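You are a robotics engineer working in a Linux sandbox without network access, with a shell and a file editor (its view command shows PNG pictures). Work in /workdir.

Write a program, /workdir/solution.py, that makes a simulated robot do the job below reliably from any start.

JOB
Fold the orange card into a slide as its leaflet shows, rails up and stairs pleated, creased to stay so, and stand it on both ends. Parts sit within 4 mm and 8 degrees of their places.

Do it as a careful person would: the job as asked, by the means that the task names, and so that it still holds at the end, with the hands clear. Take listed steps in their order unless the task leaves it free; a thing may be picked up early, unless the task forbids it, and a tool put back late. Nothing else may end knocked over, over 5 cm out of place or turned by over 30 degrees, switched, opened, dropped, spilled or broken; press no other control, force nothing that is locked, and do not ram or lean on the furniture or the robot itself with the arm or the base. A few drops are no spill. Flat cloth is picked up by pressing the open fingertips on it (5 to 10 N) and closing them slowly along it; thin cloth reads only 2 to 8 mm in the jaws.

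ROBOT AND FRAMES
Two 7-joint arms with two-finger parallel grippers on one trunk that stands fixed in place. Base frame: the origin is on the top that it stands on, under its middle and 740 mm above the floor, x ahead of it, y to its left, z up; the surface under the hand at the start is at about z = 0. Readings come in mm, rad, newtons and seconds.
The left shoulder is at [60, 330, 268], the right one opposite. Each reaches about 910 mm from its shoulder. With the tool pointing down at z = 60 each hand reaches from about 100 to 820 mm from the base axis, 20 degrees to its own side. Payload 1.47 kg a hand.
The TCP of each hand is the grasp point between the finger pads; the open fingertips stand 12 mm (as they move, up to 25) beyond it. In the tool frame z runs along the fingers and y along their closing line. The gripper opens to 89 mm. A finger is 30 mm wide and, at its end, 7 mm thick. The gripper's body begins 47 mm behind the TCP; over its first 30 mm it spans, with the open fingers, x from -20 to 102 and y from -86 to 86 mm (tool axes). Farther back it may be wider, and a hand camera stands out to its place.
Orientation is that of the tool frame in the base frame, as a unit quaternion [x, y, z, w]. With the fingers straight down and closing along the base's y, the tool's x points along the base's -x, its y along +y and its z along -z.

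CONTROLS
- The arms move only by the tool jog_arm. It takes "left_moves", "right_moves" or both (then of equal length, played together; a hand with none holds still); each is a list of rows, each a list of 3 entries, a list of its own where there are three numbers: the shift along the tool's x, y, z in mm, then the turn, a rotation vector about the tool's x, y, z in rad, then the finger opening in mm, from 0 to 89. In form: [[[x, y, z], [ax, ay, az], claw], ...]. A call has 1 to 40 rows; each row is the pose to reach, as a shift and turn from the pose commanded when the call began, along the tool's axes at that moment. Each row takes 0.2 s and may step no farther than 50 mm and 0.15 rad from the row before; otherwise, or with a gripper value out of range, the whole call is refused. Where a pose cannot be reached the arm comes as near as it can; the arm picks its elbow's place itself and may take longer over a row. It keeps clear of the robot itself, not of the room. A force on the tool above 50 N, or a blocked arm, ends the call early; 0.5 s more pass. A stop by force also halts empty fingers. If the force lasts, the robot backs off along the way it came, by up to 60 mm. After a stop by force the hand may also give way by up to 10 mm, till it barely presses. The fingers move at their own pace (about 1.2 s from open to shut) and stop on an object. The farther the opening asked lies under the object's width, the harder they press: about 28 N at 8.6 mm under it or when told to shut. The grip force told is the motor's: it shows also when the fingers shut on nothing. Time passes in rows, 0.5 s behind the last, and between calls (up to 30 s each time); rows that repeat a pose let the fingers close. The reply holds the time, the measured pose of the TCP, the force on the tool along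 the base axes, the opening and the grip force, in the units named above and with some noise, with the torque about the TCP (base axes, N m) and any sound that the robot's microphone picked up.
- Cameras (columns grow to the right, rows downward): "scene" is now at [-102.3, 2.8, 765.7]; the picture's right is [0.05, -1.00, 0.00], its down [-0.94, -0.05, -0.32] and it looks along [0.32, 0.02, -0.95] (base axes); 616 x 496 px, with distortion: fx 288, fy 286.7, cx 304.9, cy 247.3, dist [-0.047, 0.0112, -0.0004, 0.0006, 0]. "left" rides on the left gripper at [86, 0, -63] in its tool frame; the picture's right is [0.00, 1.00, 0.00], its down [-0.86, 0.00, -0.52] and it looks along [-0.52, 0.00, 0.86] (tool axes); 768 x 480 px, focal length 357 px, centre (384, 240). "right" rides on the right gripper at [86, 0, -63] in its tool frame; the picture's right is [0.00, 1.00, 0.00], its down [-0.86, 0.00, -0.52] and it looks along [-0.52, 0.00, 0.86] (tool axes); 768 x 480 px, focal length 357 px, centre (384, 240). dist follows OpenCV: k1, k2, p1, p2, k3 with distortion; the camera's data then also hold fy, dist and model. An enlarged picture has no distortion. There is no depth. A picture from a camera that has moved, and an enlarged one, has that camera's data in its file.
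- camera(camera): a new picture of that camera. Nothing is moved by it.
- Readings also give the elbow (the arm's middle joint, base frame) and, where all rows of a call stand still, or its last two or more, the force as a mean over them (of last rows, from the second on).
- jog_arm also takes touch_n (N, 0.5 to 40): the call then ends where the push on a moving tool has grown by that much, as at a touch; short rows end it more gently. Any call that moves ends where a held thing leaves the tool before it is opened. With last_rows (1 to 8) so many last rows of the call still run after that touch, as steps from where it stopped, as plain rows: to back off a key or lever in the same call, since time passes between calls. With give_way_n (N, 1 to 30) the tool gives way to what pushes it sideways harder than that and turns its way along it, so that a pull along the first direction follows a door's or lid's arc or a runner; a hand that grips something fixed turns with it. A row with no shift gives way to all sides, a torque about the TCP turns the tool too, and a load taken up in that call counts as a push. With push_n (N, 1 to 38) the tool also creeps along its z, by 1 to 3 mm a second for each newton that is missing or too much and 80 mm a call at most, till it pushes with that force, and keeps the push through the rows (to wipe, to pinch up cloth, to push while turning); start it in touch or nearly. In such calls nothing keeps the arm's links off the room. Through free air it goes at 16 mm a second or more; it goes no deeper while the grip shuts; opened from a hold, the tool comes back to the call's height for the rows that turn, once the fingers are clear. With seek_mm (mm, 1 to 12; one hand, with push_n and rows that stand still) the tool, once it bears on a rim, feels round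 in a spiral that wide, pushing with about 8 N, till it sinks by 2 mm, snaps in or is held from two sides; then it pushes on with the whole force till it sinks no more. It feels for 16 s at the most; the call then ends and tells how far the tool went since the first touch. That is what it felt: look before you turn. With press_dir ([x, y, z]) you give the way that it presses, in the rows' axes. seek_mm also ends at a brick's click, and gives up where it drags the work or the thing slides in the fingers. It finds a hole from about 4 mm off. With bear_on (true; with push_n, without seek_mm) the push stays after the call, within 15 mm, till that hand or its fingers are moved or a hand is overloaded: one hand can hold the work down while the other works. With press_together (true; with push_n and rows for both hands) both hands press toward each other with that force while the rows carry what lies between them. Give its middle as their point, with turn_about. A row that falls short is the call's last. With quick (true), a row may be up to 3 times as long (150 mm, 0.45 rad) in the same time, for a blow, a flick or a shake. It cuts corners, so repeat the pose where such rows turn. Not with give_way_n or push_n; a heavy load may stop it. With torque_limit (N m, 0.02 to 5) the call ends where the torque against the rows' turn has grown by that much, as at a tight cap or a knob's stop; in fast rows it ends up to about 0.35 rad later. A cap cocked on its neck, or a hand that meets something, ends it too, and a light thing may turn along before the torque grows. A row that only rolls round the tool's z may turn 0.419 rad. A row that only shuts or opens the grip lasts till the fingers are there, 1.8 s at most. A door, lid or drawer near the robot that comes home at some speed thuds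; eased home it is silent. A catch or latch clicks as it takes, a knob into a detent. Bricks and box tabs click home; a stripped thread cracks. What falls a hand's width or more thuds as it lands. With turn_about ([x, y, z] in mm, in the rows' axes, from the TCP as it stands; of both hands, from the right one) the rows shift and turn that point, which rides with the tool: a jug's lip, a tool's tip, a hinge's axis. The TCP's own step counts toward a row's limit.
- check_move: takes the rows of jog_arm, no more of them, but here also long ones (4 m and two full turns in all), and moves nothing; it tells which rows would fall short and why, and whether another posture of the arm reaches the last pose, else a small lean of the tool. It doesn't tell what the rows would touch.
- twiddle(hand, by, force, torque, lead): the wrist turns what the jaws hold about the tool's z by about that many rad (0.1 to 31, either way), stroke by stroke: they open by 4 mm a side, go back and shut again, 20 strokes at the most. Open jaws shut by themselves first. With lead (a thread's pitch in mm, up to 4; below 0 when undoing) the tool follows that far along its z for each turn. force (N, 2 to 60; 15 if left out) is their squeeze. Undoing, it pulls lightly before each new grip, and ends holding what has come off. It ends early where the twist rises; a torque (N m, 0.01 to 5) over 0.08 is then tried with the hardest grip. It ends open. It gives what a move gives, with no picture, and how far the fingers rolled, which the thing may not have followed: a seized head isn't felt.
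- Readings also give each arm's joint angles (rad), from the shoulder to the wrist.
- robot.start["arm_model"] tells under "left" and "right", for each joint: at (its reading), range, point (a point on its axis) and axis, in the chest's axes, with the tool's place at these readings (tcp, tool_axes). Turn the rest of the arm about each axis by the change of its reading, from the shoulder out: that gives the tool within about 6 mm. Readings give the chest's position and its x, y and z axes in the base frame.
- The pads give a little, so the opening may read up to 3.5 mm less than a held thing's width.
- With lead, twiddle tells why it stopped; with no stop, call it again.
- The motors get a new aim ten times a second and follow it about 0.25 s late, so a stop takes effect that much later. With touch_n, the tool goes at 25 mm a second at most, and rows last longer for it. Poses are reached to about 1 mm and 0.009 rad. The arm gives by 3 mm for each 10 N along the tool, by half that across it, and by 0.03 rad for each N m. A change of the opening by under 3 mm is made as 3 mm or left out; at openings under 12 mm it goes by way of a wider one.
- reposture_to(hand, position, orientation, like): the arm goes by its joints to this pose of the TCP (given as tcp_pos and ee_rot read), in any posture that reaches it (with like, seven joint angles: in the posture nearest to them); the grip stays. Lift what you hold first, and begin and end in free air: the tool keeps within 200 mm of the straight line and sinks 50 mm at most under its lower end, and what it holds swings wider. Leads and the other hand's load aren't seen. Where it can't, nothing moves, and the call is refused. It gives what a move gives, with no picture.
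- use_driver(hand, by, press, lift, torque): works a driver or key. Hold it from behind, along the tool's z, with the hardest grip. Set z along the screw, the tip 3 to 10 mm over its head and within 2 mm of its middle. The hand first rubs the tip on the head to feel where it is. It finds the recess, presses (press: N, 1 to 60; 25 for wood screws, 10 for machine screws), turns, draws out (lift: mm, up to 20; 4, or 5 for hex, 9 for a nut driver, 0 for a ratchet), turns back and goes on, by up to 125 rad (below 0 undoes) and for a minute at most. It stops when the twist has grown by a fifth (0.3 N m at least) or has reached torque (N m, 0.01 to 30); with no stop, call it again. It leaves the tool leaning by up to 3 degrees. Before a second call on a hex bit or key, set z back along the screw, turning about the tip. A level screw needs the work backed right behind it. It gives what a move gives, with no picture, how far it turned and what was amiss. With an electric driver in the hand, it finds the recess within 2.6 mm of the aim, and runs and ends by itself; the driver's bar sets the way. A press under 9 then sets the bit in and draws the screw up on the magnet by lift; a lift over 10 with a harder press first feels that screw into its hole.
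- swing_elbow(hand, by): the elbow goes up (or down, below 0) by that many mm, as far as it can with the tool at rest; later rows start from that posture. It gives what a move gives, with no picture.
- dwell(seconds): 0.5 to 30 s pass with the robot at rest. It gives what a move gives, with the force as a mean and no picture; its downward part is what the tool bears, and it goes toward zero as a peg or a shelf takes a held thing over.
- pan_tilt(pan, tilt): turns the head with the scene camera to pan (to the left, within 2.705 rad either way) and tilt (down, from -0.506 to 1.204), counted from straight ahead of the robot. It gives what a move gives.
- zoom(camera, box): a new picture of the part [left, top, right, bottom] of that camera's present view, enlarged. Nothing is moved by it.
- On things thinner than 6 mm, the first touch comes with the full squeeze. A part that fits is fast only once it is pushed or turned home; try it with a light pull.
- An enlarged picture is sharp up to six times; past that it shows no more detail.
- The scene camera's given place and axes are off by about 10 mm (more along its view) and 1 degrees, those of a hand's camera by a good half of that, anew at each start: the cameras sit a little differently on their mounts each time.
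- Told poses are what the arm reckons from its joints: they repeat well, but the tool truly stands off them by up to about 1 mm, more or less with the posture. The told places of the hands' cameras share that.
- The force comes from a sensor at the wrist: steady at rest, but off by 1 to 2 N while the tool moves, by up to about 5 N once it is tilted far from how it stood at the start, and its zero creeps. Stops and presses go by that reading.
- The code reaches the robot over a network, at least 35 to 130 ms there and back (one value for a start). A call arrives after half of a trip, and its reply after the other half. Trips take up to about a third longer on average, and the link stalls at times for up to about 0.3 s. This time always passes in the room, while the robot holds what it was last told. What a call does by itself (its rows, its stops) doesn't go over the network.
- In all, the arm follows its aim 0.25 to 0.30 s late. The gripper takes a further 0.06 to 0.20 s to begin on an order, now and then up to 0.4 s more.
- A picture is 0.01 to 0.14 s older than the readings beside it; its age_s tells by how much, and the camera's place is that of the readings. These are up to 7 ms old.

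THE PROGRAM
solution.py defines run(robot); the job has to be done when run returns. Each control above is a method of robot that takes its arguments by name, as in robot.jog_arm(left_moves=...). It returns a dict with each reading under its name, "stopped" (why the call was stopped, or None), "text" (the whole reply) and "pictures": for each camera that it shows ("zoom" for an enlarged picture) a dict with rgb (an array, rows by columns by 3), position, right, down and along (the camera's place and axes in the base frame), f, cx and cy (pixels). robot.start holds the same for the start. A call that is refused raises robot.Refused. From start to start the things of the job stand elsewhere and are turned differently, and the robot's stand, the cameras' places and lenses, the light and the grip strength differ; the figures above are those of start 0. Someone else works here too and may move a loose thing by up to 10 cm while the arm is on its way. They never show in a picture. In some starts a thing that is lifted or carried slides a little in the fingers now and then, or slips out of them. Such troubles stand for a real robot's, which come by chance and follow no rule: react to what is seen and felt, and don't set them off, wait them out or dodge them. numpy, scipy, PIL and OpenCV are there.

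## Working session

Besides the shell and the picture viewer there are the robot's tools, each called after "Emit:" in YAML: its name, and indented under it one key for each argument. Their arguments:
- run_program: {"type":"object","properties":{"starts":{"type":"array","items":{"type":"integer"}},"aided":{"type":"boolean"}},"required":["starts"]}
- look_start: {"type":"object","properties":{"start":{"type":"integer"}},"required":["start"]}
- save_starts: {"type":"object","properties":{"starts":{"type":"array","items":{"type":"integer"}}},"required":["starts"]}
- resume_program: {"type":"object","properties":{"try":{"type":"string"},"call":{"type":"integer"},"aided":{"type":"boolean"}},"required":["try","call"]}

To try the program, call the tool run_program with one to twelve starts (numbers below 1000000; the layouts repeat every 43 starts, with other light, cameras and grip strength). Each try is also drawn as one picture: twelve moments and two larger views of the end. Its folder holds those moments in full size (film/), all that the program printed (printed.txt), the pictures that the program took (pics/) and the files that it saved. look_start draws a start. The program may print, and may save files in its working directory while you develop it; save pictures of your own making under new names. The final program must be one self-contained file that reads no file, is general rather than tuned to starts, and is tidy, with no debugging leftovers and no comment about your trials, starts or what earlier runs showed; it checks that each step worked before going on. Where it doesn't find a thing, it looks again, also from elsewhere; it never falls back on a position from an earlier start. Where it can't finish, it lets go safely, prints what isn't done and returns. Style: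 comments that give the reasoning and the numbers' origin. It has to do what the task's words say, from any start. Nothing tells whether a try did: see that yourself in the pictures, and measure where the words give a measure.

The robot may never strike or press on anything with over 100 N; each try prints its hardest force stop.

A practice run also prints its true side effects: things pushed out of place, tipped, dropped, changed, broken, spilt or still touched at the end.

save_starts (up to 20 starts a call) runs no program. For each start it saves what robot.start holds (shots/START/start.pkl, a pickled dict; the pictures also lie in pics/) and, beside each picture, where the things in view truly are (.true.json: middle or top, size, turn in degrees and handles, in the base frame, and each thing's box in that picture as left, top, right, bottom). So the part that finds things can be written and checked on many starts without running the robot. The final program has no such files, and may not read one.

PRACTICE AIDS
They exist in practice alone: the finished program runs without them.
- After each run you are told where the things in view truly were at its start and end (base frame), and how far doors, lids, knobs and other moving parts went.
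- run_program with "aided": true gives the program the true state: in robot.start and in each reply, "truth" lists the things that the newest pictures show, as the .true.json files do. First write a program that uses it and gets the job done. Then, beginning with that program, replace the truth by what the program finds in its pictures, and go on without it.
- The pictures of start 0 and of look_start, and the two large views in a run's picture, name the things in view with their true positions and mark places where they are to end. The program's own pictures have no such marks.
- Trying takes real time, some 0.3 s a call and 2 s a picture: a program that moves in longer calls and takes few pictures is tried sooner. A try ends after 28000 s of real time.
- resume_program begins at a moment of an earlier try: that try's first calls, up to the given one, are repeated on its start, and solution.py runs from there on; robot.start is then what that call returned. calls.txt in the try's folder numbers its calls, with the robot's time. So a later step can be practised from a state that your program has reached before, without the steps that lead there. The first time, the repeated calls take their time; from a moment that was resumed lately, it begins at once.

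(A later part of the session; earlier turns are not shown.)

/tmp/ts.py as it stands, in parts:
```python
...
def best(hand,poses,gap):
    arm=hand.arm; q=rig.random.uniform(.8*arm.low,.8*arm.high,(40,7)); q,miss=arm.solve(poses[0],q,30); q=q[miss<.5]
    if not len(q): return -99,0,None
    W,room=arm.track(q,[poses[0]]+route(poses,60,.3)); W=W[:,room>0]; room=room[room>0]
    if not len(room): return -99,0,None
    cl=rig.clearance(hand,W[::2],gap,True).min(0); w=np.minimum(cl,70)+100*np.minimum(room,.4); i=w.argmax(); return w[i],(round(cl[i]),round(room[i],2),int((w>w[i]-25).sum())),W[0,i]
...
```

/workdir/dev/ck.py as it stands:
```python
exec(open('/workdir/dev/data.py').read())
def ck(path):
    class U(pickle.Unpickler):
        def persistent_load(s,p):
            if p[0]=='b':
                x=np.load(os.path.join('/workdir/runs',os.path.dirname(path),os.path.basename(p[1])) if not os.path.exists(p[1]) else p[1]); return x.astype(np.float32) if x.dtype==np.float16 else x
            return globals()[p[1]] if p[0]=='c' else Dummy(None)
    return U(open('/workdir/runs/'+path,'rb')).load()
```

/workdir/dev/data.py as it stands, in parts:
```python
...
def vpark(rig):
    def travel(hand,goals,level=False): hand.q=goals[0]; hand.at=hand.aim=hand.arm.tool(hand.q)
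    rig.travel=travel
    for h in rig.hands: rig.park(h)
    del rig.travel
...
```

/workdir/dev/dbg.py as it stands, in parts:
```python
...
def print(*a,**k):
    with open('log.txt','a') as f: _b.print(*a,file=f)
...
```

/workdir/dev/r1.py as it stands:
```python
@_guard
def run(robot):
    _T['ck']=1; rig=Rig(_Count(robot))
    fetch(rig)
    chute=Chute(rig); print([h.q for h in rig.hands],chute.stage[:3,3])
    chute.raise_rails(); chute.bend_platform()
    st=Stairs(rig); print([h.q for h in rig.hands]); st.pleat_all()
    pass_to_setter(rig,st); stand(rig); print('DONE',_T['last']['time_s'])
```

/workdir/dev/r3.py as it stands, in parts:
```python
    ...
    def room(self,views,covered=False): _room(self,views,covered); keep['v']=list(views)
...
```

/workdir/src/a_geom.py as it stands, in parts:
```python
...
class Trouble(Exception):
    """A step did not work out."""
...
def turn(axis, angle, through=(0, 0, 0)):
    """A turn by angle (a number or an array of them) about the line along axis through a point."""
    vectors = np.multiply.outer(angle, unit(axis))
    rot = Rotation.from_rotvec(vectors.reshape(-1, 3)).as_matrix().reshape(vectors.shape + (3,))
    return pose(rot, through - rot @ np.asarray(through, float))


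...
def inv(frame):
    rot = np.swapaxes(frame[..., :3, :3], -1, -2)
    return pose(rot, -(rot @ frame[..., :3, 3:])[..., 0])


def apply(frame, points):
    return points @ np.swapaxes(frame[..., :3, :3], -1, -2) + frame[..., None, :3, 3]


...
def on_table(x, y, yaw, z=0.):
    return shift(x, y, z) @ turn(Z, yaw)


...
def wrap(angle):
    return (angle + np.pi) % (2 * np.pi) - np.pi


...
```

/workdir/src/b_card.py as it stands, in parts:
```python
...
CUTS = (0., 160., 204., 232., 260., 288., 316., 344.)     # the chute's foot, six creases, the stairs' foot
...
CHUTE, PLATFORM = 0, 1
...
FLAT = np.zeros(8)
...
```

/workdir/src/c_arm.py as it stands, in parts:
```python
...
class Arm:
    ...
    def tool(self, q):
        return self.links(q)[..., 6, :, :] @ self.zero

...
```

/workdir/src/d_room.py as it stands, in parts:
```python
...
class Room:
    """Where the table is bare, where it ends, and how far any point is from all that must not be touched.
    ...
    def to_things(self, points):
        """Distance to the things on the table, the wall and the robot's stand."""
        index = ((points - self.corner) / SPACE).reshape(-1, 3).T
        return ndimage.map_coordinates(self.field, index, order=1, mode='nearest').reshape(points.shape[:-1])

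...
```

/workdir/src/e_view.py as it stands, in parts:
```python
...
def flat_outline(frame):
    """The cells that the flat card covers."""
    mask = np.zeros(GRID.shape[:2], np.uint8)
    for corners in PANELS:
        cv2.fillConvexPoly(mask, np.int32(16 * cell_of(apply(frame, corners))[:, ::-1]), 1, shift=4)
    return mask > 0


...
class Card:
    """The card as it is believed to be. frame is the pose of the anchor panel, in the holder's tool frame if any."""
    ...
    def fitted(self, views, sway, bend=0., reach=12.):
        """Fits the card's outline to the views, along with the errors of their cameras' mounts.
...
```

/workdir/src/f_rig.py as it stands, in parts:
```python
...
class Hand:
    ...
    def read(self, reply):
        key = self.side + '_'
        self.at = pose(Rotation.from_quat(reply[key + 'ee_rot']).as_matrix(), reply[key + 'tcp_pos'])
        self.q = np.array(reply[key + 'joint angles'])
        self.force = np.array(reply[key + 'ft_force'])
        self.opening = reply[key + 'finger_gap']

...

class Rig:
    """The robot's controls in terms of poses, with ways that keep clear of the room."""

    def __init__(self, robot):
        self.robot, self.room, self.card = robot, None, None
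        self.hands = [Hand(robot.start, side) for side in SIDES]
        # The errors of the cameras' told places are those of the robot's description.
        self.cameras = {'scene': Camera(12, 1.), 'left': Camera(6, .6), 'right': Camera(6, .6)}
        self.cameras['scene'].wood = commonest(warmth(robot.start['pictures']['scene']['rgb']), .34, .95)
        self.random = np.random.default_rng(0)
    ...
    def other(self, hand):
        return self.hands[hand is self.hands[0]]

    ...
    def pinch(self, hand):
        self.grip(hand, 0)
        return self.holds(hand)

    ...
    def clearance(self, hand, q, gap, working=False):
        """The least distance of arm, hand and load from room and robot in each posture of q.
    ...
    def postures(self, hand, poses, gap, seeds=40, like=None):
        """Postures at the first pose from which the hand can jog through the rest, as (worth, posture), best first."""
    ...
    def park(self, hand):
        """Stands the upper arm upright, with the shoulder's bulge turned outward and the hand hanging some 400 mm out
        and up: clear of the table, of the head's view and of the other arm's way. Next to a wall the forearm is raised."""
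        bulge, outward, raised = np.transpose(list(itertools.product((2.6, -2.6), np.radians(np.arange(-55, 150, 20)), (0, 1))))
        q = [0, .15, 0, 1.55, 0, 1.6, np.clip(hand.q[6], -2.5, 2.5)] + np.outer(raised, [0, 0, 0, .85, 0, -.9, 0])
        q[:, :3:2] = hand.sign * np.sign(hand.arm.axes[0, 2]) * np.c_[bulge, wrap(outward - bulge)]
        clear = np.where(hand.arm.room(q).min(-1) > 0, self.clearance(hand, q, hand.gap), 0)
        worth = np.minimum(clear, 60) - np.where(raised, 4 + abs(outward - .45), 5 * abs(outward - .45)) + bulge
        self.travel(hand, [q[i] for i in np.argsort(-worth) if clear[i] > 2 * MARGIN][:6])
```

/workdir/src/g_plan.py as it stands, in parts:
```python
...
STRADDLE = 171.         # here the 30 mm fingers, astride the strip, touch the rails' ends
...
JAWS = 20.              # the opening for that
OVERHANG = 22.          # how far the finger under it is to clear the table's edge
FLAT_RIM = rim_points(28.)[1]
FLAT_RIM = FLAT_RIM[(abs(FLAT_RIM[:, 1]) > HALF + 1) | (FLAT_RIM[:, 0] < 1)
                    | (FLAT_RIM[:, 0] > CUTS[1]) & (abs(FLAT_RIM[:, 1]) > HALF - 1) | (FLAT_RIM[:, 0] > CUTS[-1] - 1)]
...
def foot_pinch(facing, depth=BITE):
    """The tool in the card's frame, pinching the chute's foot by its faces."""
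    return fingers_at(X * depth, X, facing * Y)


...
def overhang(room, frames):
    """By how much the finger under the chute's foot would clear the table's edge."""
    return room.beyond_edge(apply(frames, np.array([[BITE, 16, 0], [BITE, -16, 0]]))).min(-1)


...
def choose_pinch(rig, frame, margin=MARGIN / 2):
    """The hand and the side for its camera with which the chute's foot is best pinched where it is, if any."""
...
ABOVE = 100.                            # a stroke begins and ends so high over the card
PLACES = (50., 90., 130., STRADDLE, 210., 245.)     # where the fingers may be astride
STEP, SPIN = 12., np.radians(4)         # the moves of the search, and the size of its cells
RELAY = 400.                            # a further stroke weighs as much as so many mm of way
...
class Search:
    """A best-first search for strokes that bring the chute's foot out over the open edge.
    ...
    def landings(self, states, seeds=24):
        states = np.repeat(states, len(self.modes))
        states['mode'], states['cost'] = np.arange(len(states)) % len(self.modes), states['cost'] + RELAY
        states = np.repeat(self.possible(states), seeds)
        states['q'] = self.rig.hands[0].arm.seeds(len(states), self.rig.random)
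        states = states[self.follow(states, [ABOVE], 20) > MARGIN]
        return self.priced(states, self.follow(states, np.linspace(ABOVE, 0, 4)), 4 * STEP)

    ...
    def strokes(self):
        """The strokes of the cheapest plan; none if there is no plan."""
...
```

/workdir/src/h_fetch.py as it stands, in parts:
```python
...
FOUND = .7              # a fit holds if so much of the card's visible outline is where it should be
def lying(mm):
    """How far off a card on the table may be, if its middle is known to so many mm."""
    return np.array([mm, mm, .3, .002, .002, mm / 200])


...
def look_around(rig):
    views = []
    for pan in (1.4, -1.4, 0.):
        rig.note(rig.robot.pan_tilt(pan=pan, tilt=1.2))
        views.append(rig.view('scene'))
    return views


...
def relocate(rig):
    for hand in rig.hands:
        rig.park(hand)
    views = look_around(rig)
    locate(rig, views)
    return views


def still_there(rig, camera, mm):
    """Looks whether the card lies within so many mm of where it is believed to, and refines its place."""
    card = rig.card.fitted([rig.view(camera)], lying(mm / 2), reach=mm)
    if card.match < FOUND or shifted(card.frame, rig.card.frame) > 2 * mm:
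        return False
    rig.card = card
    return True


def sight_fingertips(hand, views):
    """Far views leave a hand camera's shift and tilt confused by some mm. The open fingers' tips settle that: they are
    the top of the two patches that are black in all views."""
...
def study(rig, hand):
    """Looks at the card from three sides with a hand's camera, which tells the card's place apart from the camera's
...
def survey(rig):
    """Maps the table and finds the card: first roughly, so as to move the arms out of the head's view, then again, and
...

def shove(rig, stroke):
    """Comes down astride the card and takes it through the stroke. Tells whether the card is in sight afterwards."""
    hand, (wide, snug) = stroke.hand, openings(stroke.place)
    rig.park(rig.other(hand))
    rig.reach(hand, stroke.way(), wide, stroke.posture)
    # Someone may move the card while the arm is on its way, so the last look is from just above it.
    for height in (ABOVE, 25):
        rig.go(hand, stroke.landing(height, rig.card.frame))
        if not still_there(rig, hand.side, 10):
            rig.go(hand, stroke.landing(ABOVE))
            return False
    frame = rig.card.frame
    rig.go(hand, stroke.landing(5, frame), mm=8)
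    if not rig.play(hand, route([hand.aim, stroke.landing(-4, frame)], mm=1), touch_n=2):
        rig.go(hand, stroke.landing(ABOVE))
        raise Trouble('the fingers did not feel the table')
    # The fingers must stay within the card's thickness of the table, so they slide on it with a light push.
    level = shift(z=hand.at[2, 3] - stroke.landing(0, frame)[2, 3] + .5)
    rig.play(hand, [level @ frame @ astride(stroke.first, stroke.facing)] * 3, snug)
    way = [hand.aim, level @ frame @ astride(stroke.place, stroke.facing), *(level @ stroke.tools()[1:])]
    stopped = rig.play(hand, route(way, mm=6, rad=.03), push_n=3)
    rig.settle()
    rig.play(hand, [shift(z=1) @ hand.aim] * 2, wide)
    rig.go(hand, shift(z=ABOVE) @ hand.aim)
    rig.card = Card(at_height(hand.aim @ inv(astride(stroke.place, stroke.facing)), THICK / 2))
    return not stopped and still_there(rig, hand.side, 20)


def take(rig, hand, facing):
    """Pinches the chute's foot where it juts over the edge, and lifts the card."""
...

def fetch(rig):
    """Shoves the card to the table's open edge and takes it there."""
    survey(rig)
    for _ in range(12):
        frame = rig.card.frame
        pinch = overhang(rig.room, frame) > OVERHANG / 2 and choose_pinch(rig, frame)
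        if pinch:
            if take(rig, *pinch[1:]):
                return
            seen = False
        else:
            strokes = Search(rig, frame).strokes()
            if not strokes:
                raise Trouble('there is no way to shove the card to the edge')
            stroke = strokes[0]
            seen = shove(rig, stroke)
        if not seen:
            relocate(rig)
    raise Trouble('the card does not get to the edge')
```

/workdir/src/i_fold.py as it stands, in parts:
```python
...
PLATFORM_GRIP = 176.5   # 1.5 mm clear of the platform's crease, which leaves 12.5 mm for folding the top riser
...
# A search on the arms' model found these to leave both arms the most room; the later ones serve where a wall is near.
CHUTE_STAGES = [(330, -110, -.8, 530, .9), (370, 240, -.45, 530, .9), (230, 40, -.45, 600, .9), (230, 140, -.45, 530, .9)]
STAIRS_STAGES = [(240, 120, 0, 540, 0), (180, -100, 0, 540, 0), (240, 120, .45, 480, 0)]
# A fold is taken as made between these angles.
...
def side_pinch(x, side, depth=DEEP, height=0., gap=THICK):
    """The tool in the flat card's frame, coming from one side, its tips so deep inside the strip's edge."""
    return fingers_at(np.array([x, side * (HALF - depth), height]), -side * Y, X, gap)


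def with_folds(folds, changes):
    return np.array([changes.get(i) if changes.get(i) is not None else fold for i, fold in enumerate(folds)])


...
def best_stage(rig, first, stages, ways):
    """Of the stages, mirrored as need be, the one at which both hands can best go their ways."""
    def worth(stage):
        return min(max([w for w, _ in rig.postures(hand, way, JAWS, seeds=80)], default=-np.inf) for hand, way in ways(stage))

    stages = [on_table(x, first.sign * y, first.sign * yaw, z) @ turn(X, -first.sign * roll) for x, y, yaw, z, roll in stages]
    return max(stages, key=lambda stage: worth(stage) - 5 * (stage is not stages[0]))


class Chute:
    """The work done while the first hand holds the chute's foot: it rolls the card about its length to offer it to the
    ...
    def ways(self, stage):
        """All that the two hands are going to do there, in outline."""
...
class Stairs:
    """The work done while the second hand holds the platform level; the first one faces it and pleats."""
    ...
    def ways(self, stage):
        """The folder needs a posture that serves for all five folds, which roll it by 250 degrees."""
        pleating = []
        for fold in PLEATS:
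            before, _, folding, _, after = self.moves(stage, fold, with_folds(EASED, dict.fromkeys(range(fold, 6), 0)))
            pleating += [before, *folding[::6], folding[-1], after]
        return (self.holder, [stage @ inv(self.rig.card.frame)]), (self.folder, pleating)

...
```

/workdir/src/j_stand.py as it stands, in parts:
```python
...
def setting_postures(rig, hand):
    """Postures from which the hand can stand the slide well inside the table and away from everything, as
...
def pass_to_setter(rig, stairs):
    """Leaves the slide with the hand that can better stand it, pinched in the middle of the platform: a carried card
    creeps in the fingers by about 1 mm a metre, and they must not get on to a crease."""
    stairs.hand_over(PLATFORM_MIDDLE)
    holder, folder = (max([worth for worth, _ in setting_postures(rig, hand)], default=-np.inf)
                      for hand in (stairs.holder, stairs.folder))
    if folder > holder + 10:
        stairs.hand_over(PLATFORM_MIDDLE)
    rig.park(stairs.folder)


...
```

```bash
cd /workdir; cat /tmp/p1.txt | tail -1; cat > /tmp/a.py <<'E'
exec(open('/workdir/dev/ck.py').read())
rig=ck('056_start30/ck31.pkl')[0]; hand=rig.hands[1]; print(hand.arm.low,hand.arm.high)
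for j in ([.15,2.4,.7],[0,2.4,.7],[-.2,2.4,.5],[-.3,2.5,.5],[-.3,2.5,-.5]):
  out=[]
  for o in np.radians([-55,-15,25,65]):
    q=np.array([0,j[0],0,j[1],0,j[2],0.]); q[:3:2]=hand.sign*np.sign(hand.arm.axes[0,2])*np.array([2.6,wrap(o-2.6)])
    out.append('%s %.0f %.1f'%(hand.arm.tool(q)[:3,3].round(),rig.clearance(hand,q,89),hand.arm.room(q).min()))
  print(j,out)
E
OMP_NUM_THREADS=1 python3 /tmp/a.py; cat dev/t_stage2.py
```

```text
4  l+1 u245 n5 h29 c10 p35; r-1 u171 n18 h31 c31 p33; r-1 u171 n13 h35 c31 p37; pinch (49, 'left', -1) t 0 13
[-3.05 -2.02 -3.05 -0.05 -3.05 -1.66 -3.05] [3.05 2.06 3.05 3.16 3.05 3.11 3.05]
[0.15, 2.4, 0.7] ['[321.  29. 178.] -33 0.3', '[ 488. -210.  181.] -29 0.1', '[ 464. -501.  155.] -55 0.4', '[ 260. -706.  113.] -55 0.4']
[0, 2.4, 0.7] ['[305.  20. 118.] -42 0.3', '[ 473. -220.  117.] -29 0.1', '[ 447. -511.  118.] -55 0.4', '[ 240. -717.  118.] -55 0.4']
[-0.2, 2.4, 0.5] ['[303.  40.  56.] -45 0.3', '[ 488. -225.   52.] -29 0.1', '[ 463. -546.   89.] -55 0.4', '[ 239. -772.  152.] -55 0.4']
[-0.3, 2.5, 0.5] ['[249. -13.  -9.] -45 0.3', '[ 416. -254.  -15.] -21 0.1', '[ 397. -543.   36.] -55 0.4', '[ 200. -744.  120.] -55 0.4']
[-0.3, 2.5, -0.5] ['[378. 134. 143.] -45 0.3', '[ 603. -189.  135.] -36 0.1', '[ 577. -576.  203.] -55 0.4', '[ 313. -846.  316.] -55 0.4']
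src=open('/workdir/dev/t_stage.py').read().split('import itertools')[0].replace('ready(2)','ready(int(sys.argv[2]))'); exec(src)
import itertools
res=[]; part=int(sys.argv[1]); S=Stairs.__new__(Stairs); S.side=1
for k,(x,y,z,yaw) in enumerate(itertools.product((120,180,240,300),(-100,-30,40,120),(480,540,600),(-25,0,25))):
    if k%2!=part: continue
    st=on_table(x,y,np.radians(yaw),z)
    if rig.room.to_things((st@shift(344))[None,:3,3])[0]<70: continue
    poses=[]
    for fold in PLEATS:
        folds=with_folds(EASED,dict.fromkeys(range(fold,6),0)); m=S.moves(st,fold,folds); poses+=m[:1]+m[2][3::6]+m[2][-1:]+m[4:]
    a=best(L,poses,14)
    if a[0]<60: continue
    b=best(R,[st@side_pinch(PLATFORM_GRIP,-1)]*2,0)
    res.append((min(a[0],b[0]),(x,y,z,yaw),a[1],b[1]))
res.sort(key=lambda r:(-round(r[0]/5),-r[2][2]))
for r in res[:6]: print(r)
```

```bash
cd /workdir; sed -i 's/np.outer(raised, \[0, 0, 0, .85, 0, -.9, 0\])/np.outer(raised, [0, 0, 0, -.85, 0, -.9, 0])/' src/f_rig.py
python3 - <<'E'
p='src/g_plan.py'; s=open(p).read()
s=s.replace("PLACES = (50., 90., 130., STRADDLE, 210., 245.)     # where the fingers may be astride","PLACES = (50., 90., 130., STRADDLE, 210., 245., 275.)       # where the fingers may be astride")
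s=s.replace("""        states['mode'], states['cost'] = np.arange(len(states)) % len(self.modes), states['cost'] + RELAY
""","""        states['mode'] = np.arange(len(states)) % len(self.modes)
        # The light last steps give way between the fingers and steer worst.
        states['cost'] += RELAY * (1 + (self.places[states['mode']] > CUTS[4]))
""")
open(p,'w').write(s)
E
cat > dev/t_stage3.py <<'E'
exec(open('/workdir/dev/ck.py').read())
path,first,kind=sys.argv[1:4]
a=ck(path); rig=a[0] if isinstance(a[0],Rig) else a[1]; rig.card.holder=None; vpark(rig); first=rig.hands[first=='right']; second=rig.other(first)
if len(sys.argv)<5: print([h.at[:3,3].round() for h in rig.hands])
def worths(ways,stage):
    out=[]
    for hand,way in ways(stage)[::(1 if kind=='chute' else -1)]:
        out.append(max([w for w,_ in rig.postures(hand,way,JAWS,seeds=40)],default=-np.inf))
        if out[-1]<0: break
    return out
if kind=='chute':
    objs=[]
    for facing in (1,-1):
        o=Chute.__new__(Chute); o.rig=rig;o.holder=first;o.helper=second;o.side=-first.sign;o.facing=facing; objs.append(o)
    rig.card=Card(inv(foot_pinch(1)),holder=first); L=CHUTE_STAGES
    cand=[(x,y,yaw,z,.9) for x in (-100,0,100,180,260) for y in (-200,-100,0,100,200) for yaw in (-1.2,-.8,-.45,0) for z in (530,)]
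else:
    o=Stairs.__new__(Stairs); o.rig=rig; o.folder=first;o.holder=second;o.side=-second.sign; objs=[o]
    rig.card=Card(inv(side_pinch(PLATFORM_GRIP,-first.sign)),with_folds(FLAT,{0:-45,6:89,7:89}),PLATFORM,second); L=STAIRS_STAGES
    cand=[(x,y,yaw,z,0) for x in (-50,50,120,180) for y in (-250,-170,-100,0,120) for yaw in (-.9,-.45,0,.45) for z in (480,540)]
def ev(c):
    x,y,yaw,z,roll=c; st=on_table(x,first.sign*y,first.sign*yaw,z)@turn(X,-first.sign*roll)
    if rig.room.to_things(apply(st,FLAT_RIM)).min()<60: return [-99]
    r=[]
    for o in objs:
        if kind=='chute': rig.card=Card(inv(foot_pinch(o.facing)),holder=first)
        r.append(min(worths(o.ways,st)))
        if r[-1]<0: break
    return np.round(r).tolist()
print(path,first.side,kind,[(c,ev(c)) for c in L],flush=True)
if len(sys.argv)>4:
    res=sorted([(min(r:=ev(c)),r,c) for c in cand],reverse=True)
    for r in res[:8]: print(r[1:])
E
export OMP_NUM_THREADS=1
(for f in left right; do python3 dev/t_stage3.py 056_start4/ck144.pkl $f chute;  done > /tmp/s1.txt 2>&1 &); for f in left right; do python3 dev/t_stage3.py 056_start4/ck144.pkl $f stairs; done; sleep 15; cat /tmp/s1.txt
```

```text
[array([464., 539., 436.]), array([ 219.,  -24., 1042.])]
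056_start4/ck144.pkl left stairs [((240, 120, 0, 540, 0), [40.0]), ((180, -100, 0, 540, 0), [-inf]), ((240, 120, 0.45, 480, 0), [41.0])]
[array([464., 539., 436.]), array([ 219.,  -24., 1042.])]
056_start4/ck144.pkl right stairs [((240, 120, 0, 540, 0), [-99]), ((180, -100, 0, 540, 0), [-inf]), ((240, 120, 0.45, 480, 0), [-99])]
[array([464., 539., 436.]), array([ 219.,  -24., 1042.])]
056_start4/ck144.pkl left chute [((330, -110, -0.8, 530, 0.9), [-99]), ((370, 240, -0.45, 530, 0.9), [-inf]), ((230, 40, -0.45, 600, 0.9), [-99]), ((230, 140, -0.45, 530, 0.9), [36.0, 36.0])]
[array([464., 539., 436.]), array([ 219.,  -24., 1042.])]
056_start4/ck144.pkl right chute [((330, -110, -0.8, 530, 0.9), [42.0, 37.0]), ((370, 240, -0.45, 530, 0.9), [-99]), ((230, 40, -0.45, 600, 0.9), [-0.0]), ((230, 140, -0.45, 530, 0.9), [-3.0])]
```

```bash
cd /workdir; export OMP_NUM_THREADS=1
(timeout 560 python3 dev/t_stage3.py 056_start4/ck144.pkl left chute s > /tmp/s1.txt 2>&1 &); timeout 560 python3 dev/t_stage3.py 056_start4/ck144.pkl right stairs s | tail -8; sleep 5; tail -8 /tmp/s1.txt
```

```text
([43.0], (120, -250, -0.45, 540, 0))
([41.0], (180, -250, 0, 540, 0))
([41.0], (180, -250, -0.45, 480, 0))
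([41.0], (120, -250, -0.45, 480, 0))
([41.0], (50, -250, -0.45, 540, 0))
([41.0], (50, -250, -0.45, 480, 0))
([40.0], (120, -170, 0, 540, 0))
([40.0], (120, -250, 0, 540, 0))
([37.0, 37.0], (260, 100, -0.45, 530, 0.9))
([37.0, 37.0], (180, 100, -0.45, 530, 0.9))
([35.0, 32.0], (260, 100, -0.8, 530, 0.9))
([35.0, 29.0], (260, 200, -0.45, 530, 0.9))
([27.0, 32.0], (100, 100, -0.45, 530, 0.9))
([24.0, 27.0], (260, 200, -0.8, 530, 0.9))
([27.0, 20.0], (180, 100, -0.8, 530, 0.9))
([20.0, 37.0], (180, 200, -0.45, 530, 0.9))
```

```bash
cd /workdir; python3 - <<'E'
p='src/i_fold.py'; s=open(p).read()
s=s.replace("CHUTE_STAGES = [(330, -110, -.8, 530, .9), (370, 240, -.45, 530, .9), (230, 40, -.45, 600, .9), (230, 140, -.45, 530, .9)]",
"CHUTE_STAGES = [(330, -110, -.8, 530, .9), (370, 240, -.45, 530, .9), (230, 110, -.45, 530, .9), (180, 100, -.45, 530, .9)]")
s=s.replace("STAIRS_STAGES = [(240, 120, 0, 540, 0), (180, -100, 0, 540, 0), (240, 120, .45, 480, 0)]",
"STAIRS_STAGES = [(240, 120, 0, 540, 0), (180, -100, 0, 540, 0), (240, 120, .45, 480, 0), (120, -250, -.45, 540, 0)]")
s=s.replace('''    """Of the stages, mirrored as need be, the one at which both hands can best go their ways."""
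    def worth(stage):
        return min(max([w for w, _ in rig.postures(hand, way, JAWS, seeds=80)], default=-np.inf) for hand, way in ways(stage))

    stages = [on_table(x, first.sign * y, first.sign * yaw, z) @ turn(X, -first.sign * roll) for x, y, yaw, z, roll in stages]
    return max(stages, key=lambda stage: worth(stage) - 5 * (stage is not stages[0]))
''','''    """Of the stages, mirrored as need be, the first at which both hands have ample room for their ways, else the best."""
    rated = []
    for x, y, yaw, z, roll in stages:
        stage = on_table(x, first.sign * y, first.sign * yaw, z) @ turn(X, -first.sign * roll)
        rated.append((min(best_worth(rig.postures(hand, way, JAWS, seeds=80)) for hand, way in ways(stage)), stage))
        if rated[-1][0] > 30:
            break
    return max(rated, key=lambda entry: entry[0])[1]
''')
open(p,'w').write(s)
p='src/f_rig.py'; s=open(p).read()
s=s.replace('''class Rig:
''','''def best_worth(postures):
    return postures[0][0] if postures else -np.inf


class Rig:
''')
open(p,'w').write(s)
p='src/j_stand.py'; s=open(p).read()
s=s.replace('''(max([worth for worth, _ in setting_postures(rig, hand)], default=-np.inf)
                      for hand in (stairs.holder, stairs.folder))''','''(best_worth(setting_postures(rig, hand)) for hand in (stairs.holder, stairs.folder))''')
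open(p,'w').write(s)
p='src/h_fetch.py'; s=open(p).read()
a=s.index("    views = look_around(rig)\n    rig.room = Room(views)\n"); b=s.index("def shove(")
s=s[:a]+'''    views = look_around(rig)
    rig.room = Room(views)
    for _ in range(4):
        later = relocate(rig)
        # Pictures that show the card somewhere else would put an orange thing on the map.
        views = (views if views and rig.card.fitted(views, lying(1)).match > FOUND else []) + later
        rig.room = Room(views, flat_outline(rig.card.frame))
        close = list(itertools.takewhile(len, (study(rig, hand) for hand in rig.hands)))
        if len(close) == 2:
            rig.room = Room(views + close[0] + close[1], flat_outline(rig.card.frame))
            return
        views = []
    raise Trouble('the card does not lie still')


'''+s[b:]
a=s.index("def fetch(")
s=s[:a]+'''def fetch(rig):
    """Shoves the card to the table's open edge and takes it there."""
    survey(rig)
    for _ in range(14):
        frame, seen = rig.card.frame, True
        with suppress(NoWay):       # the searches draw other postures each time
            if pinch := overhang(rig.room, frame) > OVERHANG / 2 and choose_pinch(rig, frame):
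                if take(rig, *pinch[1:]):
                    return
                seen = False
            elif strokes := Search(rig, frame).strokes():
                seen = shove(rig, strokes[0])
            else:
                survey(rig)
        if not seen:
            relocate(rig)
    raise Trouble('the card does not get to the edge')


'''
open(p,'w').write(s)
E
dev/mk2.sh dev/dbg.py dev/r1.py
```

```text
built 1695
```

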